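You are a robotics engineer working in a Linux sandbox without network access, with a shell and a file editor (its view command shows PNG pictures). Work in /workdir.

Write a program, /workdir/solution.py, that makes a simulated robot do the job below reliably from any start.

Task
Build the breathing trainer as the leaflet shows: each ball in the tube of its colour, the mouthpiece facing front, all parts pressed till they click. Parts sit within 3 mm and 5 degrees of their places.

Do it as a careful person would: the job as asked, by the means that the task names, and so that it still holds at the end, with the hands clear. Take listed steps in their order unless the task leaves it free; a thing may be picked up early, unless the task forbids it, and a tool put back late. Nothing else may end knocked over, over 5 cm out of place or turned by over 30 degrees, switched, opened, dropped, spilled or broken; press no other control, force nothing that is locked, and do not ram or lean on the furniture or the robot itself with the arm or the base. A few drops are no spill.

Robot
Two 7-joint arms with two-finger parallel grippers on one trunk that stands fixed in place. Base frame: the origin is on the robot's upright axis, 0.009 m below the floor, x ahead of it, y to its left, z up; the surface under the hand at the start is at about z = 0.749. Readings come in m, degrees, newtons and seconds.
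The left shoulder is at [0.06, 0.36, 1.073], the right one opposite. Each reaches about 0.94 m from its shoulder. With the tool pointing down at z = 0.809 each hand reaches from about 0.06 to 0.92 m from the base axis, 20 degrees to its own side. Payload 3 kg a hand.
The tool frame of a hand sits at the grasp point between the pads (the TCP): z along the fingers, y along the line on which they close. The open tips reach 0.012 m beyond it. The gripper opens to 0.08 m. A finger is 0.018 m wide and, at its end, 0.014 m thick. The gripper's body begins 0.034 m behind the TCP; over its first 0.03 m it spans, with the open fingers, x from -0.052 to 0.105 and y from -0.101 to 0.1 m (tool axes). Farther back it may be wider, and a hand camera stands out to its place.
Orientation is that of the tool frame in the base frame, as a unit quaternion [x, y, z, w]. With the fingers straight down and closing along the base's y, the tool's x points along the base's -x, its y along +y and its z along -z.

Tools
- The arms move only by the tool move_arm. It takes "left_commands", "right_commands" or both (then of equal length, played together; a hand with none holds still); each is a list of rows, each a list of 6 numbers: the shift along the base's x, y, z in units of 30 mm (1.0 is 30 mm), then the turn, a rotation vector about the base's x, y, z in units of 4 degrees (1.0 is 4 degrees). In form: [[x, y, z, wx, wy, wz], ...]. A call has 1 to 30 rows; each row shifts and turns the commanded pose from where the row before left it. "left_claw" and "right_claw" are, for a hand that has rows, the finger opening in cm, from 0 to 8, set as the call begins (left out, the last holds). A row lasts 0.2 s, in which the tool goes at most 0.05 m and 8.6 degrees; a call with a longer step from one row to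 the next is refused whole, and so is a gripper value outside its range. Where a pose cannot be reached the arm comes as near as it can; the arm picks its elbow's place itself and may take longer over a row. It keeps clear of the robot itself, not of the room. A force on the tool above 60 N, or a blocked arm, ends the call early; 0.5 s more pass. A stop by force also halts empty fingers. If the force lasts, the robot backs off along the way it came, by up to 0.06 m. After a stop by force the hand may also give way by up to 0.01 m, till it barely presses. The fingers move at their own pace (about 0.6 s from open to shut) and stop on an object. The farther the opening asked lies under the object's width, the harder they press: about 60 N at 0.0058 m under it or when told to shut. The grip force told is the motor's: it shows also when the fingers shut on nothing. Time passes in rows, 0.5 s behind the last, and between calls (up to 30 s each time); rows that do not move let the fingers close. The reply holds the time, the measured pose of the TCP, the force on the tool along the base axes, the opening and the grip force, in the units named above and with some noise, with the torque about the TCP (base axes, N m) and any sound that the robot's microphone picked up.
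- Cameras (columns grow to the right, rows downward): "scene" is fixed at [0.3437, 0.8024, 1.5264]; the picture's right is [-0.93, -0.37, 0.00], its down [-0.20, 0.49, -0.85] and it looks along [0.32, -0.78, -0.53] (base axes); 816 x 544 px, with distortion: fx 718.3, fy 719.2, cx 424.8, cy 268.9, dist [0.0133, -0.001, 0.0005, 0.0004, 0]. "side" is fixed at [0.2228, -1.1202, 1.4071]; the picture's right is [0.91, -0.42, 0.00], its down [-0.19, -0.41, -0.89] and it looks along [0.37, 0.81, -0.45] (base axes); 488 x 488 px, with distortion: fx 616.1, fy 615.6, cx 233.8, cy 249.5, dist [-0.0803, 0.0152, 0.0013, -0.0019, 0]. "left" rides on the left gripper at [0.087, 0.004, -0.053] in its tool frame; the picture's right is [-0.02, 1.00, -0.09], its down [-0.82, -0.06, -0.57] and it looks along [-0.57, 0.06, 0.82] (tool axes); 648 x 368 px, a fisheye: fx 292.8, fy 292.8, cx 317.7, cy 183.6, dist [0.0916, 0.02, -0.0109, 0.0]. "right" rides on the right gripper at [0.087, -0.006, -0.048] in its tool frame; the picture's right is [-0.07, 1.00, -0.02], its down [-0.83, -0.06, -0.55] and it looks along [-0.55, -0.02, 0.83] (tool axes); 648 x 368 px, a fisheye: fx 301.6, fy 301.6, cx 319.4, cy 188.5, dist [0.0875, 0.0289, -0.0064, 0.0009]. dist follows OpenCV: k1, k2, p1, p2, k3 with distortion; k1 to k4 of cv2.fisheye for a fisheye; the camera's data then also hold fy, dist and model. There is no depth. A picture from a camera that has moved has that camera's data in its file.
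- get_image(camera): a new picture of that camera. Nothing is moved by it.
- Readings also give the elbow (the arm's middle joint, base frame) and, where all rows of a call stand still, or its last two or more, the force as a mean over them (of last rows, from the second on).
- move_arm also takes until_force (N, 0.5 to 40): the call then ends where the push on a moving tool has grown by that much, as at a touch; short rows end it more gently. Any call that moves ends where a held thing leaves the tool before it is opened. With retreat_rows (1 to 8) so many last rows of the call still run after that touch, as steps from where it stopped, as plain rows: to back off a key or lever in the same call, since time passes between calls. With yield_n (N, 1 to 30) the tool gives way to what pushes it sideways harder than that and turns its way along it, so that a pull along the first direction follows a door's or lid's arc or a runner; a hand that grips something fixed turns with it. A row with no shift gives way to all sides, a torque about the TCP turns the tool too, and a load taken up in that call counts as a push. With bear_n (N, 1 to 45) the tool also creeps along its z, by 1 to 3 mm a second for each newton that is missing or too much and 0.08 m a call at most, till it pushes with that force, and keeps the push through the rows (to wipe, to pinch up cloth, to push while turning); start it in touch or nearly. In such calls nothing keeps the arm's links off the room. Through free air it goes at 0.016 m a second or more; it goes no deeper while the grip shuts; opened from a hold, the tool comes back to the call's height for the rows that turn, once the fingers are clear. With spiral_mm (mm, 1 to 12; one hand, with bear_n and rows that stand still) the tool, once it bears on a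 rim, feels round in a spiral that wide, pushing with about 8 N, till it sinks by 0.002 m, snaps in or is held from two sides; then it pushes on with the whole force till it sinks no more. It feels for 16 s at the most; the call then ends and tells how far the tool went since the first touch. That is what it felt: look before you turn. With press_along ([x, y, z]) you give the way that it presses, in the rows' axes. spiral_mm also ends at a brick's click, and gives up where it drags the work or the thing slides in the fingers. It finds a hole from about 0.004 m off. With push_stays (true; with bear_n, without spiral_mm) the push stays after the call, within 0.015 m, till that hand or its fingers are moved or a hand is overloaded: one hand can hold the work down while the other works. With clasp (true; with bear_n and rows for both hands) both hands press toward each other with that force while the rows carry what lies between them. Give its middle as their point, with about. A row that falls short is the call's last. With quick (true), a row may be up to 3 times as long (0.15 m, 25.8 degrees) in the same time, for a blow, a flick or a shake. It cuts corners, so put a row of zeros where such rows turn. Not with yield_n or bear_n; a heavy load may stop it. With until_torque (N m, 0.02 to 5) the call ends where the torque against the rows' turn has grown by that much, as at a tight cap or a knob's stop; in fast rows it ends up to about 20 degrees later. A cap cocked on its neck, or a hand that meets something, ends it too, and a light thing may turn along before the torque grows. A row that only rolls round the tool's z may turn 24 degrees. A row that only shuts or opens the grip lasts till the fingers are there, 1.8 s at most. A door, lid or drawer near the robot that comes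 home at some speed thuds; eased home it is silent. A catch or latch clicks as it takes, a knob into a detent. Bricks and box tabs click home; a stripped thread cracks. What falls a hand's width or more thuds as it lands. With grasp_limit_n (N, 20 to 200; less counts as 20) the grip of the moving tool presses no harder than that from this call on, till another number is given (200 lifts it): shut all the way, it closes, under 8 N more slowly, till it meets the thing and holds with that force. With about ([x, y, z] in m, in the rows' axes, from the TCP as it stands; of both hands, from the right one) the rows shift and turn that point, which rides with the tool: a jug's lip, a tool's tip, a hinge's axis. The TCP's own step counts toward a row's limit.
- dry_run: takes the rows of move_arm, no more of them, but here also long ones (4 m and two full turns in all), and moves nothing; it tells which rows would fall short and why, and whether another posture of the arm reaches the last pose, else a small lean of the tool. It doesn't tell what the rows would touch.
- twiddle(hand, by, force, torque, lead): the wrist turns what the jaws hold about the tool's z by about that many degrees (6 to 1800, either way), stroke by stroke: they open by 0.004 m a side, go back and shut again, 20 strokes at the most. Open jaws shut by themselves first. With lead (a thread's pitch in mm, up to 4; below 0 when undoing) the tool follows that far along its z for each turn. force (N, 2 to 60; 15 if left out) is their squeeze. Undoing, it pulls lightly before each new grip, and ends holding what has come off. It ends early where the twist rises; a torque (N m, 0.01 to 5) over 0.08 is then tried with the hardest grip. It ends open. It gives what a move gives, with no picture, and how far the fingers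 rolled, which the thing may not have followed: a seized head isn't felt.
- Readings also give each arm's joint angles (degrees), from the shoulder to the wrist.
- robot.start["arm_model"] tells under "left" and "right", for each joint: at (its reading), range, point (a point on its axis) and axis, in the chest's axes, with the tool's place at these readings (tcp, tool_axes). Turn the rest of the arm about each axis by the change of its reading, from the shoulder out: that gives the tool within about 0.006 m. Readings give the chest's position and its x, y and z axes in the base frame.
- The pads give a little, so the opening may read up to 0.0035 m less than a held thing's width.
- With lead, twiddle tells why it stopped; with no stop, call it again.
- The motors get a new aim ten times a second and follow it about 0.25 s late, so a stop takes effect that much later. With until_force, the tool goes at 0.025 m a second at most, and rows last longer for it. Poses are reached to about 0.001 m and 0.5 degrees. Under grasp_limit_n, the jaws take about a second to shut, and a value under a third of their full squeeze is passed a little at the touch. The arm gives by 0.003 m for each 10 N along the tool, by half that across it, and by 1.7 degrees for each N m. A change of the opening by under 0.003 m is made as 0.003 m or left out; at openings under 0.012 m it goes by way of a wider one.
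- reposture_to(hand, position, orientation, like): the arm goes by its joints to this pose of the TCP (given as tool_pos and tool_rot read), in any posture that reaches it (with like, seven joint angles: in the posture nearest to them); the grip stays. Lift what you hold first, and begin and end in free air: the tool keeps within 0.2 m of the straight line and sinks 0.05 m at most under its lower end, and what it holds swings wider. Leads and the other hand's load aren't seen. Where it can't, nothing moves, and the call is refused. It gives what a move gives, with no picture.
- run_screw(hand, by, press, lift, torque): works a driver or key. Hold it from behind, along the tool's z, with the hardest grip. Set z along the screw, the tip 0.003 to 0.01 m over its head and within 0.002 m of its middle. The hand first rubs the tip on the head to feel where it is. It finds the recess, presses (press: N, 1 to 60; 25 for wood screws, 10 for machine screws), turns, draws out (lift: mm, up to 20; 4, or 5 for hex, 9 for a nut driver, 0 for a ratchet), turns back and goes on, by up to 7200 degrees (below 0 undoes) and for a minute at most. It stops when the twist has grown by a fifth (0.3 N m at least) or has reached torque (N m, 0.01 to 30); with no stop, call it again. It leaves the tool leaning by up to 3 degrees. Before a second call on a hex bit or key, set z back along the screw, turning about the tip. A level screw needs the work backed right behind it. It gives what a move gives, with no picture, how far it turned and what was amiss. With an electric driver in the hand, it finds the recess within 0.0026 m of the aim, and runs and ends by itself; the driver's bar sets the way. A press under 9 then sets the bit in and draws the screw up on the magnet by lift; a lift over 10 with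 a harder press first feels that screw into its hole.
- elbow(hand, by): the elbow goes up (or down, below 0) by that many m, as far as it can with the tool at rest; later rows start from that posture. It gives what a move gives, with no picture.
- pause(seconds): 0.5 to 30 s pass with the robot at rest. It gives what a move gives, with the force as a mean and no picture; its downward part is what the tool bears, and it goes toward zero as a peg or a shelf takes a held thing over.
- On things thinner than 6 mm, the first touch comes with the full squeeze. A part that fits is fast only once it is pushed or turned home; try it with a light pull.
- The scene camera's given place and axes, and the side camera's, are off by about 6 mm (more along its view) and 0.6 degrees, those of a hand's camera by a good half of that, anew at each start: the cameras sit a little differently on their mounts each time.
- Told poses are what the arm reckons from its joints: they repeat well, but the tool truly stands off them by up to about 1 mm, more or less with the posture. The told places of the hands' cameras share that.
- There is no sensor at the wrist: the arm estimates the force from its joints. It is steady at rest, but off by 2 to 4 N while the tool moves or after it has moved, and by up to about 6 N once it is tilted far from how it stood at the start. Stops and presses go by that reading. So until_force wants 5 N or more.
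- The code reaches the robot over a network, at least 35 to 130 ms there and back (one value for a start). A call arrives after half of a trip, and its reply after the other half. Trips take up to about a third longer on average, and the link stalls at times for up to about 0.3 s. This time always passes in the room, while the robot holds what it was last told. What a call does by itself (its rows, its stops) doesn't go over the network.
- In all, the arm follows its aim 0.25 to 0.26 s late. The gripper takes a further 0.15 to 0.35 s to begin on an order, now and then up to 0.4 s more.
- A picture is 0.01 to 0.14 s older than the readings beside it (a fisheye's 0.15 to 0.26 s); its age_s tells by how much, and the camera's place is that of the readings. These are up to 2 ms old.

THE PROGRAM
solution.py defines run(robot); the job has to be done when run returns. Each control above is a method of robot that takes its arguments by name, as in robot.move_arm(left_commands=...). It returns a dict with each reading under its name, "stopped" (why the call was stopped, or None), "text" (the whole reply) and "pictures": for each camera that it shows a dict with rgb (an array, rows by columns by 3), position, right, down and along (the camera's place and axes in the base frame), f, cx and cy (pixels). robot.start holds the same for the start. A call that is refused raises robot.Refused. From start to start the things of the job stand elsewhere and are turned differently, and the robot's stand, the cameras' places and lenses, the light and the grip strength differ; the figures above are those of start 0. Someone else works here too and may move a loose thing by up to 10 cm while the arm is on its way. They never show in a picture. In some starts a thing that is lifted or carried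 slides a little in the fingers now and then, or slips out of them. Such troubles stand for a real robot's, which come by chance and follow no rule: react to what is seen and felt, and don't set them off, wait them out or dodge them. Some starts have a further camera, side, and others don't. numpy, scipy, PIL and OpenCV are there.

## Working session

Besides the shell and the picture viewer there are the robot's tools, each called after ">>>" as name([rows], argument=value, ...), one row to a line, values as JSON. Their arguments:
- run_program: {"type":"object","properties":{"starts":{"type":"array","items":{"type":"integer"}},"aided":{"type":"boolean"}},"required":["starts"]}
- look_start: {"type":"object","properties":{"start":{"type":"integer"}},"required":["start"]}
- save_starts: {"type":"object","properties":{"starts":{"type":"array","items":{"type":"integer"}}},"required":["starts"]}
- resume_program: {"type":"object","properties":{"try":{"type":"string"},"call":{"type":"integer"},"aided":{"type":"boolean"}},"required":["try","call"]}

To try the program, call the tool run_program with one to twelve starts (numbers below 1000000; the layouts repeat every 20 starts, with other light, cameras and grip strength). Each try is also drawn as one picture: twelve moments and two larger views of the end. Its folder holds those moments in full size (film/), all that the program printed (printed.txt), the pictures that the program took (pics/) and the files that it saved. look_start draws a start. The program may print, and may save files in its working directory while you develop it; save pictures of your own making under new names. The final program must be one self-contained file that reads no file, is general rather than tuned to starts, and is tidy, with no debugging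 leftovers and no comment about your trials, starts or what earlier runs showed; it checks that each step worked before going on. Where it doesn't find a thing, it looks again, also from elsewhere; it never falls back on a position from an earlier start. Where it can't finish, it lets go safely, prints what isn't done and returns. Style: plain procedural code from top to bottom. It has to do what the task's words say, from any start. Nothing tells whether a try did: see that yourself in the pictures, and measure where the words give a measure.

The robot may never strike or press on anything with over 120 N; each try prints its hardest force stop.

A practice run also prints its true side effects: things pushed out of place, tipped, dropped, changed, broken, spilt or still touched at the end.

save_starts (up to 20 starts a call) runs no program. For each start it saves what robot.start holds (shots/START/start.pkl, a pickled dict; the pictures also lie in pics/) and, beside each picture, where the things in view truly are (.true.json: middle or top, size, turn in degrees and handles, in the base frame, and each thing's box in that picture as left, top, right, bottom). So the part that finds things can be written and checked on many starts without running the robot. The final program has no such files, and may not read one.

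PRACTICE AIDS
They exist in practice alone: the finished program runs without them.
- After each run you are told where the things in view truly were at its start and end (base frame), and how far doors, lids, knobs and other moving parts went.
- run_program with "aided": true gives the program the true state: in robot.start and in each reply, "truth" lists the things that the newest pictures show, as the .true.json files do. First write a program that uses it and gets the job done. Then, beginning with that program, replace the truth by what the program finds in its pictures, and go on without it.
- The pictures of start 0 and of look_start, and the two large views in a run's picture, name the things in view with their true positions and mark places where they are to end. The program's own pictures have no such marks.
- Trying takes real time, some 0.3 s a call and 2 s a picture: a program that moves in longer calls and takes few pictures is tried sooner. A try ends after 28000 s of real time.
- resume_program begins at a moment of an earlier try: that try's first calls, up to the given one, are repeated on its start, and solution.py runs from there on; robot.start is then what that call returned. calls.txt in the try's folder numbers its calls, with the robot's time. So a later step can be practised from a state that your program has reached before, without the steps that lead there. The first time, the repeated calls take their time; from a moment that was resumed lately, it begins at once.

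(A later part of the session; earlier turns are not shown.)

```bash
cd /workdir && for s in 34 23; do echo == $s; grep -n "mouth" runs/028_start$s/trace.txt | tail -40 | sed -E 's/ +/ /g' | cut -c1-200; done; cat dev/harness.py
```

```text
== 34
124: 811 fit_part mouthpiece
125: 825 inspect -> mouthpiece 0.64 at (611.8 -270.0 764.6) tilt 143 err(-0.4 0.3 0.2) tilt 143/142 yaw 143/143 
126: 825 plan_route -> mouthpiece NONE 
127: 825 stand_up mouthpiece
128: 825 plan_route -> mouthpiece 4.8 right handover=True at(0.0 0.0 8.6) (609.7 -274.7 757.8) lean 17 yaw 54 [38s]
129: 838 measure_hold -> mouthpiece 0.65 w31.4 f22 err(-0.3 0.6 -0.2) tilt 143/142 yaw 143/143 v1 slid 0.68 
131: 850 measure_hold -> mouthpiece 0.73 w31.4 f22 err(0.7 0.7 0.7) tilt 42/43 yaw 30/31 v2 slid 0.61 
133: 866 measure_hold -> mouthpiece 0.70 w29.4 f22 err(-0.4 0.2 1.0) tilt 0/1 yaw -91/-91 v1 slid 0.70 
135: 881 inspect -> mouthpiece 0.64 at (610.3 -172.1 734.8) tilt 0 err(0.8 0.2 0.3) tilt 0/0 yaw -92/-91 
136: 881 plan_route -> mouthpiece 4.9 left handover=False at(0.0 -3.2 25.7) (607.1 -172.0 760.5) lean 20 yaw 178 
137: 895 measure_hold -> mouthpiece 0.66 w30.7 f22 err(0.3 0.4 0.7) tilt 1/1 yaw -91/-91 v1 slid 0.53 
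138: 900 measure_hold -> mouthpiece 0.67 w30.7 f22 err(-0.2 0.6 0.8) tilt 0/0 yaw -91/-92 v1 slid 0.52 
144: 923 seen_in_seat -> mouthpiece 0.63 off(0.1 -0.6 0.4) 2 err(-0.3 1.5 -0.2) tilt 0/2 yaw -92/-82 
146: 930 FINAL yellowt(0.2 0.5 -0.0) tilt 0/0 redtube(0.8 0.5 -0.0) tilt 0/0 greentu(-0.4 0.4 -0.0) tilt 0/0 yellowb(-0.8 1.5 -0.0) redball(0.8 1.5 -0.0) greenba(-0.4 1.4 -0.0) top(-0.1 0.1 -0.7) tilt
== 23
121: 781 fit_part mouthpiece
122: 791 inspect -> mouthpiece 0.68 at (832.1 -385.0 740.8) tilt 0 err(-0.6 -0.3 0.1) tilt 0/0 yaw -47/-47 
123: 791 plan_route -> mouthpiece 5.4 right handover=False at(0.0 0.0 24.6) (832.1 -385.0 765.4) lean 20 yaw 43 
124: 804 measure_hold -> mouthpiece 0.50 w28.8 f61 err(-0.4 0.3 0.7) tilt 1/1 yaw -47/-47 v1 slid 0.54 
125: 810 measure_hold -> mouthpiece 0.43 w28.6 f61 err(-0.0 -1.6 1.0) tilt 0/1 yaw -90/-100 v1 slid 0.45 
132: 837 seen_in_seat -> mouthpiece 0.72 off(0.0 -0.4 -0.0) 1 err(-0.0 -1.8 0.7) tilt 0/0 yaw -90/-100 
135: 846 FINAL yellowt(0.6 0.0 -0.7) tilt 0/0 redtube(0.6 0.2 -0.7) tilt 0/0 greentu(-0.4 -0.2 -0.7) tilt 0/0 yellowb(-0.4 0.0 0.1) redball(-0.4 0.2 0.1) greenba(-0.4 -0.2 0.1) top(-0.1 0.0 -0.7) tilt


# ======== DEV HARNESS
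import pickle,time,traceback
np.set_printoptions(legacy='1.25')
TN={'base':'trainer base','top':'trainer top','filter':'breath filter','mouthpiece':'mouthpiece',**{c+' tube':c+' banded tube' for c in COLOURS},**{c+' ball':c+' ball' for c in COLOURS}}
_S=dict(n=0,TR={},job=None,depth=0,k=0); _F=open('trace.txt','w')
def _log(*a): _F.write(f"{_S['n']:4d} "+' '*_S['depth']+' '.join(str(x) for x in a)+'\n'); _F.flush()
def _mm(v): return '('+' '.join(f'{1000*x:.1f}' for x in v)+')'
def _err(job,name):
    t=_S['TR'].get(TN[name])
    if not t or name not in job['poses']: return ''
    p=job['poses'][name]; s=f"err{_mm(middle_of(job,name)-t['centre'])}"
    if 'ball' not in name: s+=f" tilt {angle_between(p[:3,2],UP):.0f}/{t['tilt']}"
    if not job['models'][name]['round']: s+=f" yaw {heading(p[:3,0]):.0f}/{t['yaw']:.0f}"
    return s+(f" age{_S['n']-t['n']}" if _S['n']-t['n']>3 else '')
def _dump(job,tag,*extra):
    pickle.dump(({k:v for k,v in job.items() if k not in('robot','shapes','models')},_S['TR'],extra),open(f"d{_S['n']:04d}_{tag.replace(' ','_')}.pkl",'wb'))
_call=call
def call(job,control,**a):
    _S['job']=job; _S['n']+=1
    if _S['n']>2000 or _S['k']>10: _S['n']=_S['k']=0; raise GeneratorExit('abort')
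    r=_call(job,control,**a)
    for t in r.get('truth',[]) if control=='get_image' else []: _S['TR'][t['name']]=dict(t,n=_S['n'])
    h='left' if 'left_commands' in a else 'right'
    if r.get('heard'): _log('heard',r['heard'],[round(force_on(job,h)[2]) for h in HANDS])
    if r.get('stopped'): _log('stopped',r['stopped'][11:80],_mm(tool_pose(job,h)[:3,3]))
    if control=='reposture_to' or 'spiral_mm' in a: _log('!!',control,'spiral' if 'spiral_mm' in a else '')
    if control=='dry_run' and 'fall short' in r['text']: _log('dry',r['text'][:200].replace('\n',' '),joint_angles(job,h))
    return r
def _wrap(fn,before=None,after=None):
    f=globals()[fn]
    def g(job,*a,**k):
        t=time.process_time()
        if before: _log(fn,before(job,*a))
        _S['depth']+=1
        try: r=f(job,*a,**k)
        except Exception as e:
            if not hasattr(e,'seen'): e.seen=1; _S['k']+=1; _log('!! EXC in',fn,repr(e)[:200],[x.name for x in traceback.extract_tb(e.__traceback__)][1:6]); _dump(job,'exc')
            raise
        finally: _S['depth']-=1
        if after: _log(fn,'->',after(job,r,*a),f'[{time.process_time()-t:.0f}s]' if time.process_time()-t>4 else '')
        return r
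    globals()[fn]=g
def _tool(T): return f'{_mm(T[:3,3])} lean {lean_of(T):.0f} yaw {yaw_of(T):.0f}'
for _f in('bring_base','free_hands'): _wrap(_f,lambda job:'')
for _f in('move_aside','make_room','drag','stand_up','fit_part','hand_over','put_down'): _wrap(_f,lambda job,n,*a:n)
_wrap('pick')
_wrap('calibrate_on_base',None,lambda job,r,a:[round(agreement(job,'base',job['poses']['base'],[v]),2) for v in r])
_wrap('survey',None,lambda job,r:(_dump(job,'survey'),f"scale {job['scale']:.3f}/{_S['TR'].get('trainer base',{'size':[0]})['size'][0]/.14:.3f} {job['order']} {_err(job,'base')} missing {[n for n in TN if n not in job['poses']]}")[1])
_wrap('feel_bench',lambda job:round(job['bench'],4),lambda job,r:f"{r} {job['bench']:.4f} {_S['TR'].get('trainer base',{}).get('foot_top_z')}")
_wrap('inspect',None,lambda job,r,n,l:(_dump(job,'inspect '+n,n,r),f"{n} {r[0]:.2f} at {_mm(r[1][:3,3])} tilt {angle_between(r[1][:3,2],UP):.0f} {_err(dict(job,poses={n:r[1]}),n)}")[1])
_wrap('plan_route',None,lambda job,r,n,g,m,*a:(_dump(job,'plan '+n,n,g,m),f"{n} "+(f"{r['cost']:.1f} {r['hand']} handover={bool(r['onward'])} at{_mm(r['grasp'][:3,3])} {_tool(job['poses'][n]@r['grasp'])}" if r else 'NONE'))[1])
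_slid=slid_pose
def slid_pose(job,h,v):
    r=_slid(job,h,v); _S['slid']=r[0]; _dump(job,'hold '+job['held'][h]['name'],job['held'][h]['name'],h,v); return r
def _hold(job,r,h,v):
    n=job['held'][h]['name']; return f"{n} {agreement(job,n,job['poses'][n],v):.2f} w{opening(job,h)*1000:.1f} f{job['reading'][h+'_grasp_force']:.0f} {_err(job,n)} v{len(v)} slid {_S.pop('slid',0):.2f} {'ALARM' if r else ''}"
_wrap('measure_hold',None,_hold)
_wrap('peek',None,lambda job,r,*a:len(r))
_wrap('check_base',None,lambda job,r,h,v:f"{agreement(job,'base',job['poses']['base'],v):.2f} n{sum(len(e['points']) for e in edges_in(job,v,'base',job['poses']['base'],2))} {_err(job,'base')}")
_wrap('search_tumbled',None,lambda job,r,n,*a:[round(x[0],2) for x in r[:2]])
_wrap('line_up',None,lambda job,r,h,*a:h+_tool(r))
_wrap('press',None,lambda job,r,h,l,lo,*a:f"limit {l:.0f} above lowest {1000*(tool_pose(job,h)[2,3]-lo):.1f} f {force_on(job,h)[2]:.0f}")
_wrap('insert',None,lambda job,r,*a:job['clicked'])
_wrap('press_home',None,lambda job,r,*a:job['clicked'])
_vt=view_trainer
def view_trainer(job,n):
    v=_S['v']=_vt(job,n); _dump(job,'seated '+n,n,v); return v
_wrap('seen_in_seat',None,lambda job,r,n:f"!! {n} NOT SEATED {_err(job,n)}" if r is None else f"{n} {agreement(job,n,r,_S['v']):.2f} off{_mm(unapply(job['poses'][n],r[:3,3]))} {angle_between(r[:3,2],UP):.0f} {_err(job,n)}")
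_run=run
def run(robot):
    t=time.process_time()
    try: _run(robot)
    except GeneratorExit: print('ABORTED')
    job=_S['job']
    if 'truth' in robot.start:
        call(job,'get_image',camera='scene'); b=_S['TR']['trainer base']; set_scale(job,b['size'][0]/.14)
        set_pose(job,'base',frame(turn(UP,b['yaw']),b['centre'][:2]+[b['foot_top_z'][0]]))
        _log('FINAL',*[n.replace(' ','')[:7]+_err(job,n)[3:] for n in job['fitted']])
    _log('cpu',round(time.process_time()-t))
```

```bash
cd /workdir && cat src/p8_handle.py; sed -n 137,146p runs/028_start34/trace.txt | cut -c1-170;  sed -n 124,134p runs/028_start23/trace.txt | cut -c1-170
```

```text
# ---------------------------------------------------------------- handling

HARDEST_PRESS = 53.0


def still_holds(job, hand):
    return hand in job["held"] and opening(job, hand) > 0.6 * job["held"][hand]["width"]


def grip(job, hand, name, width):
    """Shuts the fingers on a part and checks that they stop at its width."""
    set_fingers(job, hand, 0.0, grasp_limit_n=30 if "ball" in name else 200)
    call(job, "pause", seconds=0.5)
    if not -0.0055 < opening(job, hand) - width < 0.004:
        set_fingers(job, hand, max(width, opening(job, hand)) + PLAY)
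        back_off(job, hand)
        raise Setback("the fingers did not get the %s" % name)


def take_hold(job, hand, name):
    """Notes that a hand has a part; the fingers have centred it."""
    pose = np.linalg.inv(tool_pose(job, hand)) @ job["poses"][name]
    edges = apply(pose, job["models"][name]["at"])
    across = edges[(np.abs(edges[:, [0, 2]]) < 0.01).all(1), 1]
    pose[1, 3] -= (across.min(initial=0) + across.max(initial=0)) / 2
    job["clicked"] = False
    job["held"] = {hand: {"name": name, "pose": pose, "width": opening(job, hand), "lay": job["poses"][name]}}


def back_off(job, hand, distance=0.05):
    """Draws the fingers back along their length."""
    steer(job, hand, tool_pose(job, hand) @ frame(position=-distance * UP), pace=0.01)


def let_go(job, hand, play=0.007):
    job["held"].pop(hand, None)
    set_fingers(job, hand, opening(job, hand) + play)
    call(job, "pause", seconds=0.5)
    back_off(job, hand)


def slid_pose(job, hand, views):
    """The agreement and pose that a held part has at best if it slid or swivelled in the fingers.

    Strokes that a pose takes out of sight count as missed."""
    hold, tool, found = job["held"][hand], tool_pose(job, hand), []
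    expected = strokes_shown(job, hold["name"], tool @ hold["pose"], views) + 1
    slides = np.array(list(product(np.arange(-8, 9), [0], np.arange(-8, 9)))) * 0.003
    for tilt in range(-40, 41, 8):
        guesses = tool @ frame(turn(EY, tilt)) @ shifted([hold["pose"]] * len(slides), slides)
        scores = paint_score(job, hold["name"], guesses, views) - 3 * np.linalg.norm(slides, axis=1)
        for guess, freedom in product(guesses[np.argsort(-scores)[:2]], [2.0] if tilt else [2.0, 0.02]):
            spread = (0.001, 0.0001, 0.001, 0.02, freedom, 0.1 * freedom)
            pose, agreed = fit(job, hold["name"], guess, views, tool, spread, (9, 6, 4, 2))
            shown = min(1.0, strokes_shown(job, hold["name"], pose, views) / expected)
            found.append((agreed * shown - 0.015 * freedom, pose))
    return best_first(found)[0]


def measure_hold(job, hand, views):
    """Measures how a part sits in the fingers; one picture must be clear about a change. Tells of a likely slide."""
    if not still_holds(job, hand):
        raise Setback("a part left the fingers")
    hold, tool = job["held"][hand], tool_pose(job, hand)
    name, corners = hold["name"], job["models"][hold["name"]]["corners"]
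    if "ball" in name:
        return False
    pose, agreed = fit(job, name, tool @ hold["pose"], views, tool, [0.0001] * 3 + [0.02] * 3, (3, 2))
    rival, slid = slid_pose(job, hand, views)
    far = np.linalg.norm(apply(slid, corners) - apply(pose, corners), axis=1).max() > 0.004
    proven = rival > max(agreed + 0.03, 0.3) if len(views) > 1 else far and rival > agreed + 0.25
    job["poses"][name] = slid if proven else pose
    hold["pose"] = np.linalg.inv(tool) @ job["poses"][name]
    return far and rival > agreed + 0.1


def check_hold(job, hand, doubt):
    """Looks at what a hand holds; in doubt, also from the side with the other hand. Gives the pictures."""
    views = [take_picture(job, hand)]
    if measure_hold(job, hand, views) or doubt:
        middle = middle_of(job, job["held"][hand]["name"])
        views += peek(job, OTHER[hand], middle, unit(middle - camera_pose(job, views[0])[:3, 3]))
        measure_hold(job, hand, views)
    return views


def pick(job, name, route, views):
    """Takes a part up, after a last look from just above it."""
    hand, width = route["hand"], route["width"]
    park(job, OTHER[hand])
    set_fingers(job, hand, width + PLAY)
    travel(job, hand, job["poses"][name] @ route["grasp"] @ frame(position=-HOVER * UP))
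    view = take_picture(job, hand)
    pose = fit_on_bench(job, name, job["poses"][name], views + [view], (4, 2))[0]
    if fit_on_bench(job, name, pose, [view], (3, 2))[1] < 0.3:
        raise Setback("the %s is no longer where it was" % name)
    set_pose(job, name, pose)
    tool = above_floor(job, name, pose, (pose @ route["grasp"])[None], width)[0][0]
    if move(job, hand, [tool @ frame(position=-0.025 * UP)], until_force=8):
        move(job, hand, [tool], until_force=8)
    leeway = min(0.004 + 0.0015 * len(job["misses"]), 0.011)
    job["misses"].extend(finger_ends(tool_pose(job, hand), width))
    if np.linalg.norm((tool_pose(job, hand) - tool)[:3, 3]) > leeway:
        back_off(job, hand)
        raise Setback("the fingers met something on their way to the %s" % name)
    grip(job, hand, name, width)
    job["misses"].clear()
    take_hold(job, hand, name)
    steer(job, hand, shifted(tool, 0.025 * UP), pace=0.008)
    measure_hold(job, hand, [take_picture(job, hand)])


def hand_over(job, giver, grasps, costs):
    """Passes a part, low over a free place, to the other hand, which takes it by a grasp that suits its seat."""
    hold, taker = job["held"][giver], OTHER[giver]
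    name, give = hold["name"], np.linalg.inv(hold["pose"])
    cost, k, pose = plan_handover(job, giver, give, hold["width"], grasps, costs, 20)
    if not np.isfinite(cost):
        raise Setback("the %s can't be passed on as it is held" % name)
    grasp, width = grasps["tool"][k], grasps["width"][k]
    places = [spot + height * UP for _, spot in free_spots(job, obstacles(job), 0.04, 4, (0.66, 0.0, job["bench"]))
              for height in (0.08, 0.13, 0.19, 0.26)]
    pose = cheapest((cost + 1.0, pose), meeting(job, giver, give, grasp, places))[1]
    travel(job, giver, pose @ give)
    set_fingers(job, taker, width + PLAY)
    travel(job, taker, pose @ grasp @ frame(position=-HOVER * UP))
    measure_hold(job, giver, [take_picture(job, hand) for hand in HANDS])
    tools = [job["poses"][name] @ grasp @ frame(position=-back * UP) for back in (0.0, 0.002, 0.004)]
    free = hand_gaps(job, giver, tool_pose(job, giver), hold["width"], tools, width) > 0.0005
    if not free.any():
        raise Setback("the %s has slid too far to be passed on" % name)
    tool = tools[free.argmax()]
    steer(job, taker, tool @ frame(position=-0.03 * UP), until_force=10)
    steer(job, taker, tool, until_force=10)
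    grip(job, taker, name, width)
    take_hold(job, taker, name)
    job["held"][taker]["lay"] = hold["lay"]
    let_go(job, giver, PLAY)
    park(job, giver)


def get_hold(job, name, route, views):
    """Picks a part up and, if the route says so, passes it on. Gives the hand that holds it then."""
    pick(job, name, route, views)
    if route["onward"]:
        hand_over(job, route["hand"], *route["onward"])
    return next(iter(job["held"]))


def spare_places(job, name, lay, keep_free):
    """Goals (cost and pose) at which a part can wait in easy reach, upright or as it lay."""
    model, goals = job["models"][name], []
    front = heading(job["poses"]["base"][:3, 0]) if job["fitted"] else -90.0
    points = np.vstack([obstacles(job, name), keep_free])
    for extra, rotation in [(0.0, np.eye(3))] + [(1.0, lay[:3, :3])] * bool(lay[2, 2] < 0.9):
        radius = np.linalg.norm(((model["corners"] - model["middle"]) @ rotation.T)[:, :2], axis=1).max()
        for cost, spot in free_spots(job, points, radius, 4, lay[:3, 3]):
            for yaw in [0] if model["round"] and not extra else range(-180, 180, 30):
                goals.append((cost + extra + abs(yaw) / 90 * (not extra),
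                              resting(job, name, turn(UP, front + yaw) @ rotation, spot)))
    return goals


def feel_down(job, hand, goal):
    """Goes slowly toward a pose till the tool meets something. Tells whether it did."""
    job["idle"] = np.array(job["reading"][hand + "_ft_force"])
    return not move(job, hand, [goal], pace=0.002, until_force=6)


def put_down(job, hand, goals):
    """Sets what a hand holds on the bench, by touch."""
    for first in (True, False):
        cost, tool = placing(job, hand, goals)
        if not np.isfinite(cost):
            raise Setback("there is no place to put the %s down" % job["held"][hand]["name"])
        if first or np.abs(shifted(tool, 0.03 * UP) - tool_pose(job, hand)).max() > 0.025:
            travel(job, hand, shifted(tool, 0.03 * UP))
        if first:
            measure_hold(job, hand, [take_picture(job, hand)])
    feel_down(job, hand, shifted(tool, -0.005 * UP))
    let_go(job, hand)


def touch(job, hand, tool, width, beyond):
    """Lowers the fingertips to a pose and beyond till they meet something. Tells whether they did."""
    park(job, OTHER[hand])
    set_fingers(job, hand, width)
    travel(job, hand, shifted(tool, 0.02 * UP))
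    return feel_down(job, hand, shifted(tool, -beyond * UP))


def nudge(job, hand, step, twist=(0.0, 0.0, 0.0), count=1):
    """Shifts and turns the pose that the arm aims at, which lies beyond a pressing tool. Tells whether it went."""
    rows = [(np.append(step / 0.03, np.divide(twist, 4.0)) / count).tolist()] * count
    return not call(job, "move_arm", **{hand + "_commands": rows})["stopped"]


def press(job, hand, limit, lowest):
    """Pushes straight down till a little past a click, or to a force or a height; then eases off.

    The arm bends under the push, so its sideways force and its turn are taken out as it goes."""
    start, aimed, turned = tool_pose(job, hand), np.zeros(3), np.zeros(3)
    tool, force = start, force_on(job, hand)
    while tool[2, 3] > lowest and force[2] < limit and aimed[2] > -0.06:
        step = 0.00015 * force + 0.3 * (start - tool)[:3, 3]
        step[2] = -np.clip((limit - force[2]) / 5000, 0.001, 0.002)
        twist = 0.7 * twist_between(tool, start)
        if not nudge(job, hand, step, twist):
            return
        aimed, turned, tool, force = aimed + step, turned + twist, tool_pose(job, hand), force_on(job, hand)
        if job["clicked"]:
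            limit = min(limit, force[2] + 3)
    nudge(job, hand, (tool - start)[:3, 3] - aimed, twist_between(start, tool) - turned, 6)


def drag(job, name):
    """Slides a flat part toward the arms under a fingertip."""
    pose, model, best = job["poses"][name], job["models"][name], (np.inf,)
    skin, points = apply(pose, model["skin"]), obstacles(job, name)
    others, middle = cKDTree(points[:, :2]), middle_of(job, name)
    for length, bearing in product((0.13, 0.09, 0.05), range(90, 271, 15)):
        way = length * turn(UP, bearing) @ EX
        room = min(others.query((skin + share * way)[:, :2])[0].min() for share in (0.35, 0.7, 1.0))
        extra = 30 * max(0.72, reach_to(job, middle + way)) + 4 * ramp(room, 0.04, 0)
        if room > 0.005 and within_bench(job, middle + way) > 0.03 and extra < best[0]:
            spots = [middle + ahead * unit(way) for ahead in (0.014, 0.03, 0.045)]
            spots = [np.append(spot[:2], skin[:, 2].max()) for spot in spots if gap_to(job, name, spot) < -0.007]
            cost, hand, tool = fingertip_pose(job, spots, 0.01, points, range(-60, 61, 15), ways=[way])
            best = cheapest(best, (cost + extra, hand, tool, way))
    if not np.isfinite(best[0]):
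        raise Setback("the %s can be neither gripped nor slid" % name)
    _, hand, tool, way = best
    if touch(job, hand, tool, 0.01, 0.006):
        move(job, hand, [shifted(tool_pose(job, hand), way)], pace=0.005, bear_n=7, press_along=[0, 0, -1])
        job["poses"][name] = shifted(pose, way)
    steer(job, hand, shifted(tool_pose(job, hand), 0.04 * UP))


def relocate(job, name, goals, views, may_hand_over=False):
    """Carries a part to one of some goals on the bench. Tells whether there was a way to."""
    route = plan_route(job, name, goals, may_hand_over)
    if route:
        put_down(job, get_hold(job, name, route, views), goals)
    return bool(route)


def stand_up(job, name, views):
    """Sets a lying part upright on a free place between the arms. Tells whether there was a way to."""
    goals = spare_places(job, name, frame(position=(0.6, 0.0, job["bench"])), work_area(job, job["poses"]["base"]))
    return job["poses"][name][2, 2] < 0.9 and "ball" not in name and relocate(job, name, goals, views, True)


def move_aside(job, name, keep_free):
    """Brings a loose part to a free place in easy reach. Tells whether there was a way to."""
    views = locate(job, name)
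    if relocate(job, name, spare_places(job, name, job["poses"][name], keep_free), views):
        return True
    if name == "top":
        drag(job, name)
    return name == "top"


def work_area(job, base):
    """Points on the bench under and round a base, where the hands need room."""
    x, y = np.meshgrid(np.arange(-0.1, 0.101, 0.01), np.arange(-0.14, 0.081, 0.01))
    return apply(base, np.stack([x.ravel(), y.ravel(), 0 * x.ravel()], 1) * job["scale"])


def note_loss(job, name):
    """Guesses where a part is that left the hand: in its seat if it was over it, else on the bench."""
    pose, model = job["poses"][name], job["models"][name]
    if name != "base" and np.linalg.norm((seat_of(job, name)[0] - pose)[:2, 3]) < 0.012:
        set_fitted(job, job["fitted"], [name])
    else:
        rest = max(model["rests"], key=lambda rest: rest @ pose[2, :3])
        set_pose(job, name, resting(job, name, swing(pose[:3, :3] @ rest, UP) @ pose[:3, :3], middle_of(job, name)))


def free_hands(job):
    """Lifts the hands off the work and sets down what one still holds."""
    call(job, "pause", seconds=1.0)
    for hand in sorted(HANDS, key=lambda hand: hand in job["held"]):
        if hand in job["held"] and (job["clicked"] or not still_holds(job, hand)):
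            hold = job["held"].pop(hand)
            set_fingers(job, hand, hold["width"] + 0.007)
            note_loss(job, hold["name"])
        if hand in job["held"]:
            hold = job["held"][hand]
            move(job, hand, [shifted(tool_pose(job, hand), 0.02 * UP)], pace=0.01)
            keep_free = work_area(job, job["poses"]["base"])[:0 if hold["name"] == "base" else None]
            goals = spare_places(job, hold["name"], hold["lay"], keep_free) + [(6.0, hold["lay"])]
            put_down(job, hand, [(cost + 1.5 * job["dice"].random(), goal) for cost, goal in goals])
        elif tool_pose(job, hand)[2, 3] < job["bench"] + 0.3:
            move(job, hand, [tool_pose(job, hand) @ frame(position=-0.03 * UP)], pace=0.01)
        park(job, hand)
 895   measure_hold -> mouthpiece 0.66 w30.7 f22 err(0.3 0.4 0.7) tilt 1/1 yaw -91/-91 v1 slid 0.53  
 900    measure_hold -> mouthpiece 0.67 w30.7 f22 err(-0.2 0.6 0.8) tilt 0/0 yaw -91/-92 v1 slid 0.52  
 900    check_base -> 0.74 n652 err(0.7 -0.4 1.0) tilt 0/0 yaw -92/-91 
 902   line_up -> left(581.5 16.9 823.0) lean 20 yaw 178 
 904    heard snap [4, 1]
 907   press -> limit 21 above lowest 3.1 f 5 
 911  insert -> True 
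 923  seen_in_seat -> mouthpiece 0.63 off(0.1 -0.6 0.4) 2 err(-0.3 1.5 -0.2) tilt 0/2 yaw -92/-82 
 923 free_hands 
 930 FINAL yellowt(0.2 0.5 -0.0) tilt 0/0 redtube(0.8 0.5 -0.0) tilt 0/0 greentu(-0.4 0.4 -0.0) tilt 0/0 yellowb(-0.8 1.5 -0.0) redball(0.8 1.5 -0.0) greenba(-0.4 1.4 -0.
 804   measure_hold -> mouthpiece 0.50 w28.8 f61 err(-0.4 0.3 0.7) tilt 1/1 yaw -47/-47 v1 slid 0.54  
 810    measure_hold -> mouthpiece 0.43 w28.6 f61 err(-0.0 -1.6 1.0) tilt 0/1 yaw -90/-100 v1 slid 0.45  
 810    check_base -> 0.72 n1163 err(-0.9 -0.4 1.0) tilt 0/0 yaw -90/-90 
 812   line_up -> right(604.0 -74.5 824.8) lean 20 yaw 0 
 813   stopped row 9 (right hand): the force on the tool changed by as much as was a (604.6 -74.5 833.8)
 820    heard snap [-1, 10]
 823   press -> limit 53 above lowest 3.8 f -1 
 826  insert -> True 
 837  seen_in_seat -> mouthpiece 0.72 off(0.0 -0.4 -0.0) 1 err(-0.0 -1.8 0.7) tilt 0/0 yaw -90/-100 
 837 free_hands 
 844  !! reposture_to 
```

```bash
cd /workdir && cat src/p3_vision.py; cat dev/off.py dev/ed.py dev/res.sh dev/x_res.py
```

```text
# ---------------------------------------------------------------- pictures

BENCH_COLOUR = np.array([0.68, 0.63, 0.56])
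CELL = 0.004
GRID = np.stack(np.meshgrid(np.arange(0.36, 1.06, CELL), np.arange(-0.76, 0.68, CELL), indexing="ij"), -1)


def make_view(job, camera, picture):
    """A picture with its camera's told pose, and where the hands were."""
    u, _, vt = np.linalg.svd(np.array([picture["right"], picture["down"], picture["along"]]).T)
    grain = cv2.Sobel(cv2.GaussianBlur(picture["rgb"].astype(np.float32), (0, 0), 0.6), -1, 1, 0) / 8
    return dict(picture, camera=camera, told=frame(u @ vt, picture["position"]),
                noise=max(0.5, np.percentile(np.linalg.norm(grain, axis=2), 40)),
                hands={hand: (tool_pose(job, hand), opening(job, hand)) for hand in HANDS})


def camera_pose(job, view):
    return view["told"] @ job["mounts"].get(view["camera"], np.eye(4))


def to_pixels(view, local):
    x, y, z = np.moveaxis(local, -1, 0)
    k = [float(value) for value in view["dist"]]
    if view["model"] == "fisheye":
        radius = np.sqrt(x * x + y * y) + 1e-9
        angle = np.arctan2(radius, z)
        square = np.minimum(angle * angle, 1.7)
        stretch = angle * (1 + square * (k[0] + square * (k[1] + square * (k[2] + square * k[3])))) / radius
        u, v = x * stretch, y * stretch
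    else:
        x, y = x / np.maximum(z, 0.01), y / np.maximum(z, 0.01)
        square = np.minimum(x * x + y * y, 1.0)
        stretch = 1 + square * (k[0] + square * (k[1] + square * k[4]))
        u = x * stretch + 2 * k[2] * x * y + k[3] * (square + 2 * x * x)
        v = y * stretch + 2 * k[3] * x * y + k[2] * (square + 2 * y * y)
    return np.stack([view["f"] * u + view["cx"], view["fy"] * v + view["cy"]], -1)


def project(job, view, points):
    return to_pixels(view, unapply(camera_pose(job, view), points))


def in_picture(view, pixels, border=2):
    height, width = view["rgb"].shape[:2]
    return ((pixels > border) & (pixels < np.array([width, height]) - 1 - border)).all(-1)


def colours_at(job, view, pixels):
    """Balanced colours at a two-dimensional array of pixels."""
    found = cv2.remap(view["rgb"], pixels.astype(np.float32), None, cv2.INTER_CUBIC)
    return found * job["gains"][view["camera"]]


def paint_match(colours, paint):
    """From 0 to 1, how well a two-dimensional array of colours fits a paint (or one paint a row)."""
    hue, saturation, value = np.moveaxis(cv2.cvtColor(colours.astype(np.float32), cv2.COLOR_RGB2HSV), -1, 0)
    middle, tolerance, rise0, rise1, fall0, fall1 = np.moveaxis(PAINT_TABLE[paint], -1, 0)[..., None]
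    return (ramp(np.abs(wrap(hue - middle)), 1.7 * tolerance, tolerance) * ramp(value, 0.04, 0.1)
            * ramp(saturation, rise0, rise1) * ramp(saturation, fall1, fall0))


def grid_at(height):
    return np.dstack([GRID, np.full(GRID.shape[:2], height)])


def cell_of(points):
    index = np.round((points[..., :2] - GRID[0, 0]) / CELL).astype(int)
    return tuple(np.moveaxis(np.clip(index, 0, np.array(GRID.shape[:2]) - 1), -1, 0))


def balance_colours(job, views):
    """Sets each camera's gains so that the bench has the same colour in all of them."""
    points = grid_at(job["bench"])[(np.abs(GRID - [0.72, -0.05]) < [0.14, 0.35]).all(-1)]
    for camera in {view["camera"] for view in views}:
        seen = []
        for view in views:
            if view["camera"] == camera:
                pixels = project(job, view, points)
                column, row = pixels[in_picture(view, pixels)].astype(int).T
                seen.append(view["rgb"][row, column] + 1.0)
        seen = np.vstack(seen)
        level = np.median(seen.mean(1))
        usable = seen[seen.max(1) <= max(248, np.percentile(seen.max(1), 50))]
        tint = usable / usable.mean(1, keepdims=True)
        usual = np.median(tint[np.ptp(tint, axis=1) < 0.45], 0)
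        job["gains"][camera] = (BENCH_COLOUR / (level * usual)).astype(np.float32)


def behind(planes, eye, points, margin):
    """Which points a convex body, grown by a margin, hides from an eye."""
    height, slope = planes[:, :3] @ eye + planes[:, 3] - margin, (points - eye) @ planes[:, :3].T
    cut = -height / np.where(np.abs(slope) < 1e-12, 1e-12, slope)
    return np.where(slope < 0, cut, 0).max(1, initial=0) < np.where(slope >= 0, cut, 1).min(1, initial=1)


def behind_hands(job, view, points):
    eye, hidden = camera_pose(job, view)[:3, 3], np.zeros(len(points), bool)
    for hand, (tool, width) in view["hands"].items():
        start = unapply(tool, eye)
        way = unapply(tool, points) - start + 1e-12
        low, high = hand_boxes(job, hand, width)
        for k in range(FINGER_BOXES if hand == view["camera"] else len(low)):
            a, b = (low[k] - 0.001 - start) / way, (high[k] + 0.001 - start) / way
            hidden |= np.minimum(a, b).max(1, initial=0) < np.maximum(a, b).min(1, initial=1)
    return hidden


def behind_parts(job, view, points, but):
    eye, hidden = camera_pose(job, view)[:3, 3], np.zeros(len(points), bool)
    rays = unit(points - eye)
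    for name, pose in job["poses"].items():
        if name != but and not (but == "base" and name in job["fitted"]):
            model = job["models"][name]
            near = np.linalg.norm(np.cross(rays, middle_of(job, name) - eye), axis=1) < model["radius"] + 0.002
            for planes in model["opaque"] if near.any() else []:
                hidden[near] |= behind(planes, unapply(pose, eye), unapply(pose, points[near]), 0.0005)
    return hidden


# ---------------------------------------------------------------- fitting outlines

def outline(job, view, name, pose):
    """A part's visible strokes, about one to three pixels: their indices, points and weights."""
    model = job["models"][name]
    eye = unapply(pose, camera_pose(job, view)[:3, 3])
    front1, front2 = (np.sum((eye - model["at"]) * model[key], 1) > 0 for key in ("face1", "face2"))
    index = np.nonzero((front1 != front2) | (front1 & (model["kind"] != SMOOTH)))[0]
    sight = model["at"][index] - eye
    length = view["f"] * np.linalg.norm(np.cross(model["step"][index], sight), axis=1) / np.sum(sight ** 2, 1)
    index = index[np.diff(np.floor(np.cumsum(np.minimum(length / 2.5, 1.0))), prepend=0) > 0]
    index = index[in_picture(view, project(job, view, apply(pose, model["at"][index])), 4)]
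    for planes in model["screens"]:
        index = index[~behind(planes, eye, model["at"][index], -0.00025)]
    points = apply(pose, model["at"][index])
    shown = ~(behind_hands(job, view, points) | behind_parts(job, view, points, name))
    return index[shown], points[shown], (front1 & front2 & (model["kind"] == CREASE))[index[shown]]


def find_edges(job, view, name, pose, reach):
    """Looks across each stroke of an outline for edges: their offsets (in pixels, or 0.6 mm if that is more)
    and how likely each is."""
    model, eye = job["models"][name], camera_pose(job, view)[:3, 3]
    index, points, inner = outline(job, view, name, pose)
    if len(index) < 6:
        return None
    along = unit(model["step"][index] @ pose[:3, :3].T)
    across = unit(np.cross(along, points - eye))
    across *= np.where(np.sum(across * (model["outward"][index] @ pose[:3, :3].T), 1) < 0, -1, 1)[:, None]
    pixels, ahead, aside = project(job, view, np.array([points, points + 1e-4 * along, points + 1e-4 * across]))
    tangent = unit(ahead - pixels)
    normal = tangent[:, ::-1] * [1, -1]
    gain = np.sum(normal * (aside - pixels), 1) / 1e-4
    stride = np.maximum(1.0, 0.0006 * np.abs(gain))[:, None]
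    normal, tangent = normal * np.sign(gain)[:, None] * stride, tangent * stride

    steps = np.arange(-reach - 2, reach + 2.1, 0.5)
    lines = pixels[:, None] + steps[:, None] * normal[:, None]
    profile = sum(colours_at(job, view, lines + k * tangent[:, None]) for k in (-1, 0, 1)) / 3
    slope = ndimage.gaussian_filter1d(profile / job["gains"][view["camera"]], 1.2, axis=1, order=1)
    slope = 2 * np.linalg.norm(slope, axis=2)
    before, here, after = slope[:, 3:-5], slope[:, 4:-4], slope[:, 5:-3]
    offsets = steps[4:-4] + np.clip(0.25 * (before - after) / np.minimum(before - 2 * here + after, -1e-6), -0.3, 0.3)
    strength = ((here > before) & (here >= after)) * ramp(here / view["noise"], 2.0, 6.0)
    strength *= ramp(here / (ndimage.maximum_filter1d(slope, 11, axis=1)[:, 4:-4] + 1e-6), 0.15, 0.6)

    paint = model["paint"][index]
    match = paint_match(profile, paint)
    inside, outside = match[:, 1:-7], match[:, 7:-1]
    coloured = np.where(inner[:, None], 0.4 * inside * outside, np.maximum(inside - outside, 0.25 * inside)) + 0.02
    plain = 0.15 + 0.35 * np.maximum(inside, ramp(inside - outside, 0.0, 0.5))
    likely = strength * np.where((paint >= PAINT["white"])[:, None], plain, coloured)
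    return {"points": points, "pull": across * np.abs(gain)[:, None] / stride, "offsets": offsets,
            "likely": likely, "paint": paint, "view": view}


def edges_in(job, views, name, pose, reach):
    return list(filter(None, (find_edges(job, view, name, pose, reach) for view in views)))


def strokes_shown(job, name, pose, views):
    return sum(len(outline(job, view, name, pose)[0]) for view in views)


def agreement(job, name, pose, views):
    """From 0 to 1, how much of an outline lies on fitting edges; each paint counts about alike."""
    found = edges_in(job, views, name, pose, 3)
    if not found:
        return 0.0
    likely, offsets, paint = (np.concatenate([edges[key] for edges in found]) for key in ("likely", "offsets", "paint"))
    hits = (ramp(likely, 0.02, 0.25) * ramp(np.abs(offsets), 1.8, 0.6)).max(1)
    weight = np.bincount(paint)[paint] ** -0.5
    return float(np.sum(hits * weight) / (np.sum(weight) + 0.5))


def small_motion(x):
    return frame(turn(x[3:], 1.0), x[:3])


def motion_columns(edges, about):
    """Pixels that each stroke moves per unit of shift and turn in a frame's axes."""
    lever = np.radians(np.cross(edges["points"] - about[:3, 3], edges["pull"]))
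    return np.hstack([edges["pull"] @ about[:3, :3], lever @ about[:3, :3]])


def solve_edges(found, columns, spread, so_far, reach):
    """The change that brings strokes onto their likeliest edges, held back by the prior's spread."""
    offsets, likely = (np.vstack([edges[key] for edges in found]) for key in ("offsets", "likely"))
    best = np.argsort(-likely, axis=1)[:, :4]
    offsets, likely = np.take_along_axis(offsets, best, 1), np.take_along_axis(likely, best, 1)
    change = np.zeros(len(spread))
    for blur in np.geomspace(0.6 * reach, max(0.5, 0.15 * reach), 8):
        belief = likely * np.exp(-0.5 * ((offsets - (columns @ change)[:, None]) / blur) ** 2)
        belief /= belief.sum(1, keepdims=True) + 0.15
        normal = columns.T @ (columns * belief.sum(1)[:, None]) + np.diag(spread ** -2.0)
        change = np.linalg.solve(normal, columns.T @ (belief * offsets).sum(1) - so_far / spread ** 2)
    return change


def fit(job, name, guess, views, about, spread, reaches=(7, 4, 2)):
    """Refines a pose. spread: how far it may shift and turn in the frame about. Gives pose and agreement."""
    pose, total = guess, np.zeros(6)
    for reach in reaches:
        found = edges_in(job, views, name, pose, reach)
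        if not found:
            return guess, 0.0
        columns = np.vstack([motion_columns(edges, about) for edges in found])
        total += solve_edges(found, columns, np.array(spread, float), total, reach)
        pose = about @ small_motion(total) @ np.linalg.inv(about) @ guess
    return pose, agreement(job, name, pose, views)


def fit_on_bench(job, name, guess, views, reaches=(7, 4, 2)):
    model = job["models"][name]
    rocks = model["type"] in ("mouthpiece", "filter") and abs(guess[2, 2]) < 0.97
    rise = 0.01 if model["type"] == "ball" else 0.002 if rocks else 0.0005
    tilt = 20.0 if rocks else 0.05
    spin = 0.01 if model["round"] and abs(guess[2, 2]) > 0.97 else 20.0
    about = frame(position=apply(guess, model["middle"]))
    return fit(job, name, guess, views, about, (0.02, 0.02, rise, tilt, tilt, spin), reaches)


def calibrate(job, views, reaches, rise):
    """Fits the base, the kit's scale and the hand cameras' seats together. rise: the doubt in the bench's height."""
    seat = [0.002] * 3 + [0.2] * 3
    spread = np.array([0.02, 0.02, rise, 0.02, 0.02, 10.0, 0.05] + seat + seat)
    total = np.zeros(len(spread))
    for reach in reaches:
        pose = job["poses"]["base"]
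        found = edges_in(job, views, "base", pose, reach)
        columns = np.vstack([np.hstack(
            [motion_columns(edges, pose), np.sum(edges["pull"] * (edges["points"] - pose[:3, 3]), 1)[:, None]]
            + [-motion_columns(edges, camera_pose(job, edges["view"])) * (edges["view"]["camera"] == hand)
               for hand in HANDS]) for edges in found])
        change = solve_edges(found, columns, spread, total, reach)
        total += change
        job["poses"]["base"] = pose @ small_motion(change[:6] * [1, 1, 1, 0, 0, 1])
        set_scale(job, job["scale"] * (1 + change[6]))
        for hand, part in zip(HANDS, (change[7:13], change[13:])):
            job["mounts"][hand] = job["mounts"][hand] @ small_motion(part)
    job["bench"] = job["poses"]["base"][2, 3]


# ---------------------------------------------------------------- searching for parts

def paint_score(job, name, poses, views):
    """For each pose, how well the pictures show the part's paints where it would have them."""
    scores = []
    for points, normals, paint in job["models"][name]["patches"]:
        placed = points @ poses[:, :3, :3].transpose(0, 2, 1) + poses[:, None, :3, 3]
        facing = normals @ poses[:, :3, :3].transpose(0, 2, 1)
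        good, seen = np.full(len(poses), 0.3), 1.0
        for view in views:
            pixels = project(job, view, placed)
            toward = np.sum(facing * unit(camera_pose(job, view)[:3, 3] - placed), -1)
            shown = in_picture(view, pixels) & (toward > 0.15)
            good = good + np.sum(shown * paint_match(colours_at(job, view, pixels), PAINT[paint]), 1)
            seen = seen + shown.sum(1)
        scores.append(good / seen)
    return np.mean(scores, 0)


def plan_view(job, view, height):
    """A picture laid on a level plane, and which cells of it the camera saw."""
    points = grid_at(height)
    pixels = project(job, view, points)
    coarse = points[::3, ::3]
    hidden = behind_hands(job, view, coarse.reshape(-1, 3)).reshape(coarse.shape[:2])
    hidden = np.kron(hidden, np.ones((3, 3), bool))[:GRID.shape[0], :GRID.shape[1]]
    return colours_at(job, view, pixels), in_picture(view, pixels) & ~hidden


def paint_spots(job, views, paint, height, radius):
    """The places at a height where most pictures show a blot of a paint, each with its strength."""
    total, seen = 0.0, 0.5
    for view in views:
        colours, shown = plan_view(job, view, height)
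        match = paint_match(colours, PAINT[paint]) * (colours.min(2) ** 2 if paint == "white" else 1)
        total, seen = total + shown * match, seen + shown
    share = total / seen
    blot = cv2.GaussianBlur(share, (0, 0), 0.7 * radius / CELL) - cv2.GaussianBlur(share, (0, 0), 1.4 * radius / CELL)
    peaks = (blot == ndimage.maximum_filter(blot, int(2 * radius / CELL) + 1)) & (blot > max(0.003, 0.08 * blot.max()))
    return best_first(zip(blot[peaks], grid_at(height)[peaks]))[:40]


def beacon_spots(job, name, views, height, near):
    """Blots that may be a part's: near a place if one is given, in reach, and not on another part."""
    paint, _, radius = job["models"][name]["beacon"]
    found = [(strength, spot) for strength, spot in paint_spots(job, views, paint, height, radius)
             if (near is None or np.linalg.norm((spot - near)[:2]) < 0.2) and reach_to(job, spot) < 0.95
             and (name == "base" or all(gap_to(job, other, spot) > 0 for other in job["poses"] if other != name))]
    return found[:10 if paint == "white" else 5]


def base_spots(job, views, places):
    """Spots round some places where the base's paints fit best; what stands on the base shifts its blot."""
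    steps, found = np.arange(-0.105, 0.106, 0.015), []
    shifts = np.array(list(product(steps, steps, [0.0])))
    for place in places:
        close, floor = best_views(job, views, place, 3), np.append(place[:2], job["bench"])
        scores = np.max([paint_score(job, "base", shifted([frame(turn(UP, yaw), floor)] * len(shifts), shifts), close)
                         for yaw in range(0, 360, 15)], 0)
        found += zip(scores, place + shifts)
    return best_first(found)[:3]


def best_views(job, views, point, count):
    """Near pictures of a point from unlike directions."""
    points = point[None]
    views = [view for view in views
             if in_picture(view, project(job, view, point), 15) and not behind_hands(job, view, points)[0]]
    sights = [camera_pose(job, view)[:3, 3] - point for view in views]
    costs, chosen = np.array([np.linalg.norm(sight) / view["f"] for sight, view in zip(sights, views)]), []
    for _ in range(min(count, len(views))):
        k = costs.argmin()
        chosen.append(views[k])
        costs *= 1 + 0.6 * ramp(angle_between(np.array(sights), sights[k]), 35, 5)
        costs[k] = np.inf
    return chosen


def guesses_at(job, name, rest, spot, views):
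    """The likeliest few poses of a part that rests in one way with its beacon near a spot."""
    model = job["models"][name]
    _, beacon, radius = model["beacon"]
    views = best_views(job, views, spot, 4)
    if not views:
        return []
    yaws = [0] if model["round"] and abs(rest[2]) > 0.97 else range(0, 360, 10)
    steps = np.linspace(-1, 1, 3 if radius < 0.022 and len(yaws) > 1 else 5) * min(0.3 * radius, 0.009)
    jitter = np.array([(x, y, 0) for x in steps for y in steps])
    poses = []
    for yaw in yaws:
        rotation = turn(UP, yaw) @ swing(rest, UP)
        poses.append(shifted([frame(rotation, spot - rotation @ beacon)] * len(jitter), jitter))
    scores = paint_score(job, name, np.vstack(poses), views).reshape(len(yaws), -1)
    best = scores.max(1)
    peaks = np.nonzero(best == ndimage.maximum_filter1d(best, 5, mode="wrap"))[0]
    return [(best[k], poses[k][scores[k].argmax()], views) for k in peaks[np.argsort(-best[peaks])[:3]]]


def rated(job, name, guess, views, tumbled=False):
    """A guess fitted to the pictures, and its merit: how well outline and paints agree with them."""
    model = job["models"][name]
    reaches = (14, 9, 6, 4, 2) if tumbled or model["type"] in ("base", "top") else (7, 4, 2)
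    if tumbled:
        spread = (0.02, 0.02, 0.02, 20.0, 20.0, 0.01 if model["round"] else 20.0)
        pose, agreed = fit(job, name, guess, views, guess @ frame(position=model["middle"]), spread, reaches)
    else:
        pose, agreed = fit_on_bench(job, name, guess, views, reaches)
    beside = [shifted(pose, 0.02 * way) for way in (0, EX, -EX, EY, -EY)]
    painted = paint_score(job, name, np.array(beside), views)
    if model["type"] == "ball":
        agreed *= ramp(painted[1:].mean(), 0.7, 0.25)  # not part of a larger thing of its colour
    return agreed * (0.5 + 0.5 * ramp(painted[0], 0.15, 0.45)) - 0.04 * tumbled, pose


def search(job, name, views, near=None):
    """Looks for a part that stands or lies on the bench. Gives merits and poses, the likeliest first."""
    model, guesses, spots = job["models"][name], [], {}
    for rest in model["rests"]:
        height = apply(resting(job, name, swing(rest, UP), (0, 0)), model["beacon"][1])[2] + 0.005 * ("ball" in name)
        level = round((height - job["bench"]) / 0.02)
        if level not in spots:
            spots[level] = beacon_spots(job, name, views, height, near)
        if name == "base":
            spots[level] += base_spots(job, views, [spot for _, spot in spots[level][:2]] + [near] * (near is not None))
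        for _, spot in spots[level]:
            guesses += guesses_at(job, name, rest, np.append(spot[:2], height), views)
    upright, others = ([guess for guess in best_first(guesses) if (guess[1][2, 2] > 0.97) == wanted]
                       for wanted in (True, False))
    return best_first(rated(job, name, pose, close) for _, pose, close in upright[:8] + others[:10])


def search_tumbled(job, name, views, near):
    """Looks near a place for a part that leans on something or lies on top of it."""
    spots = best_first(spot for lift in (0.012, 0.022, 0.034, 0.048, 0.065, 0.085, 0.105, 0.135)
                       for spot in beacon_spots(job, name, views, job["bench"] + lift, near))
    turns = ([0], range(0, 181, 12)) if job["models"][name]["round"] else (range(0, 360, 45), range(15, 180, 25))
    rests = [UP] if "ball" in name else [turn(UP, yaw) @ turn(EY, tilt) @ UP for yaw, tilt in product(*turns)]
    guesses = [guess for _, spot in spots[:5] for rest in rests for guess in guesses_at(job, name, rest, spot, views)]
    return best_first(rated(job, name, pose, close, True) for _, pose, close in best_first(guesses)[:24])
import pickle,time,sys,glob; sys.path.insert(0,"/workdir/dev")
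for f in sorted(glob.glob('/workdir/src/p*.py')): exec(compile(open(f).read(),f,'exec'))
import cam
def offjob(start,pics):
    job=dict(reading=start,clicks=0,arms={h:read_arm(start,h) for h in HANDS},mounts={h:np.eye(4) for h in HANDS},gains={},poses={},bench=0.74,shapes=SH,lenses={})
    set_scale(job,1.0)
    for h in HANDS: job['lenses'][h]=np.linalg.inv(tool_pose(job,h))@make_view(job,h,pics[h])['told']
    return job
SH=kit_shapes(COLOURS)
TN={'base':'trainer base','top':'trainer top','filter':'breath filter','mouthpiece':'mouthpiece',**{c+' tube':c+' banded tube' for c in COLOURS},**{c+' ball':c+' ball' for c in COLOURS}}
def draw(job,view,name,pose,n=260,half=None,txt=''):
    C=camera_pose(job,view); c=dict(view,position=C[:3,3],right=C[:3,0],down=C[:3,1],along=C[:3,2]); m=job['models'][name]
    im,pr=cam.zoom(c,apply(pose,m['middle']),half or m['radius']*1.15+.004,n,up=C[:3,1] if view['camera'] in HANDS else UP)
    for q in pr(outline(job,view,name,pose)[1]): cv2.circle(im,tuple(int(v*16) for v in q),10,(255,0,255),-1,cv2.LINE_AA,4)
    cv2.putText(im,txt,(2,12),0,.42,(255,255,0),1); return im
def loadlog(s):
    job,groups,cal,TR=pickle.load(open(sorted(glob.glob(f'/workdir/runs/01[012]_start{s}/log.pkl'))[-1],'rb'))
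    job['shapes']=SH; job.setdefault('misses',[]); set_scale(job,job['scale']); return job,groups,cal,TR
def cloudpic(job,P,res=.0022):
    im=np.zeros((int(.75/res),int(1.45/res),3),np.uint8); P=P[np.argsort(P[:,2])]
    r=((1.15-P[:,0])/res).astype(int); c=((.68-P[:,1])/res).astype(int); ok=(r>=0)&(r<im.shape[0])&(c>=0)&(c<im.shape[1])
    col=cv2.applyColorMap((np.sqrt(np.clip((P[:,2]-job['bench'])/.3,0,1))*255).astype(np.uint8)[None],cv2.COLORMAP_TURBO)[0][:,::-1]
    im[r[ok],c[ok]]=col[ok]; d=cv2.dilate(im,np.ones((2,2))); return np.where(im.any(2,keepdims=True),im,d)
def loadcal(s):
    job,groups,cal,TR,Ps=pickle.load(open(f'/workdir/v/cal{s}.pkl','rb')); job['shapes']=SH; job.setdefault('misses',[]); set_scale(job,job['scale']); return job,groups,cal,TR,Ps
LOGS=[0,1,2,3,5,7,9,11,13,14,16]
import json,os
from PIL import Image
def loadd(run,pat):
    f=sorted(glob.glob(f'/workdir/runs/{run:03d}_*/d{pat}*.pkl'))[0]
    job,TR,ex=pickle.load(open(f,'rb')); job['shapes']=SH; job.setdefault('misses',[]); set_scale(job,job['scale']); return job,TR,ex
def runviews(run,job):
    out=[]
    for f in sorted(glob.glob(f'/workdir/runs/{run:03d}_*/pics/*.json'),key=lambda f:int(os.path.basename(f).split('_')[0])):
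        n,c=os.path.basename(f)[:-5].split('_')
        if int(n)==0 or c not in HANDS: continue
        p=json.load(open(f)); p['rgb']=np.array(Image.open(f[:-4]+'png').convert('RGB')); v=make_view(job,c,p)
        v['hands']={c:(v['told']@np.linalg.inv(job['lenses'][c]),.08)}; v['n']=int(n); out.append(v)
        if len(out)>=runviews.limit: break
    return out
runviews.limit=40
def save(name,ims,cols):
    ims=list(ims); ims+=[ims[0]*0]*(-len(ims)%cols)
    Image.fromarray(np.vstack([np.hstack(ims[i:i+cols]) for i in range(0,len(ims),cols)])).save('/workdir/v/'+name)
np.set_printoptions(precision=3,suppress=True,linewidth=160,legacy='1.25')
def loadr(run,s,pat):
    f=sorted(glob.glob(f'/workdir/runs/{run:03d}_start{s}/d{pat}*.pkl'))[0]
    job,TR,ex=pickle.load(open(f,'rb')); job['shapes']=SH; job.setdefault('misses',[]); set_scale(job,job['scale']); return job,TR,ex
import glob
def rep(old,new):
    hits=[f for f in sorted(glob.glob('/workdir/src/p*.py'))+['/workdir/dev/harness.py'] if old in open(f).read()]
    assert len(hits)==1 and open(hits[0]).read().count(old)==1,(hits,old)
    s=open(hits[0]).read().replace(old,new); open(hits[0],'w').write(s)
def fn(name,new):
    import re
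    for f in sorted(glob.glob('/workdir/src/p*.py')):
        s=open(f).read(); m=re.search(r'^def '+name+r'\(.*?(?=^\S|\Z)',s.replace('def '+name+'(','def '+name+'(',1),re.S|re.M) if False else re.search(r'^def '+name+r'\([^\n]*\n(?:(?: [^\n]*)?\n)*',s,re.M)
        if m:
            body=new.strip('\n'); end=m.end()==len(s)
            s=s[:m.start()]+(body+('\n' if end else '\n\n\n') if body else '')+s[m.end():]
            open(f,'w').write(s.rstrip('\n')+'\n'); return
    raise KeyError(name)
#!/bin/bash
# dev/res.sh ONE pat...   builds a resume version
cd /workdir; one=$1; shift; (cat dev/harness.py dev/x_res.py; echo "ONE=$one; PATS='$*'.split()") > /tmp/xx.py; dev/build.sh /tmp/xx.py


import glob
def _resume(robot,pats):
    c=[pickle.load(open(glob.glob('/workdir/runs/'+p+'*.pkl')[0],'rb')) for p in pats]
    job,TR,ex=min(c,key=lambda x:abs(x[0]['reading']['time']-robot.start['time']))
    job['robot']=robot; job['shapes']=kit_shapes(job['order']); set_scale(job,job['scale']); _S['TR']=TR; job.setdefault('clicked',False); job.setdefault('misses',[]); job.setdefault('idle',np.zeros(3))
    job['reading']=dict(job['reading'],**robot.start); set_fitted(job,job['fitted']); call(job,'pause',seconds=.5); return job
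def _run(robot):
    job=_resume(robot,PATS); left,middle,right=job['order']
    if not job['fitted']: persist(job,bring_base)
    for n in [c+k for k in(' tube',' ball') for c in(middle,left,right)]+['top','filter','mouthpiece']:
        if n not in job['fitted']:
            if not persist(job,fit_part,n): print('FAILED',n); break
            if ONE: break
    persist(job,free_hands)
```

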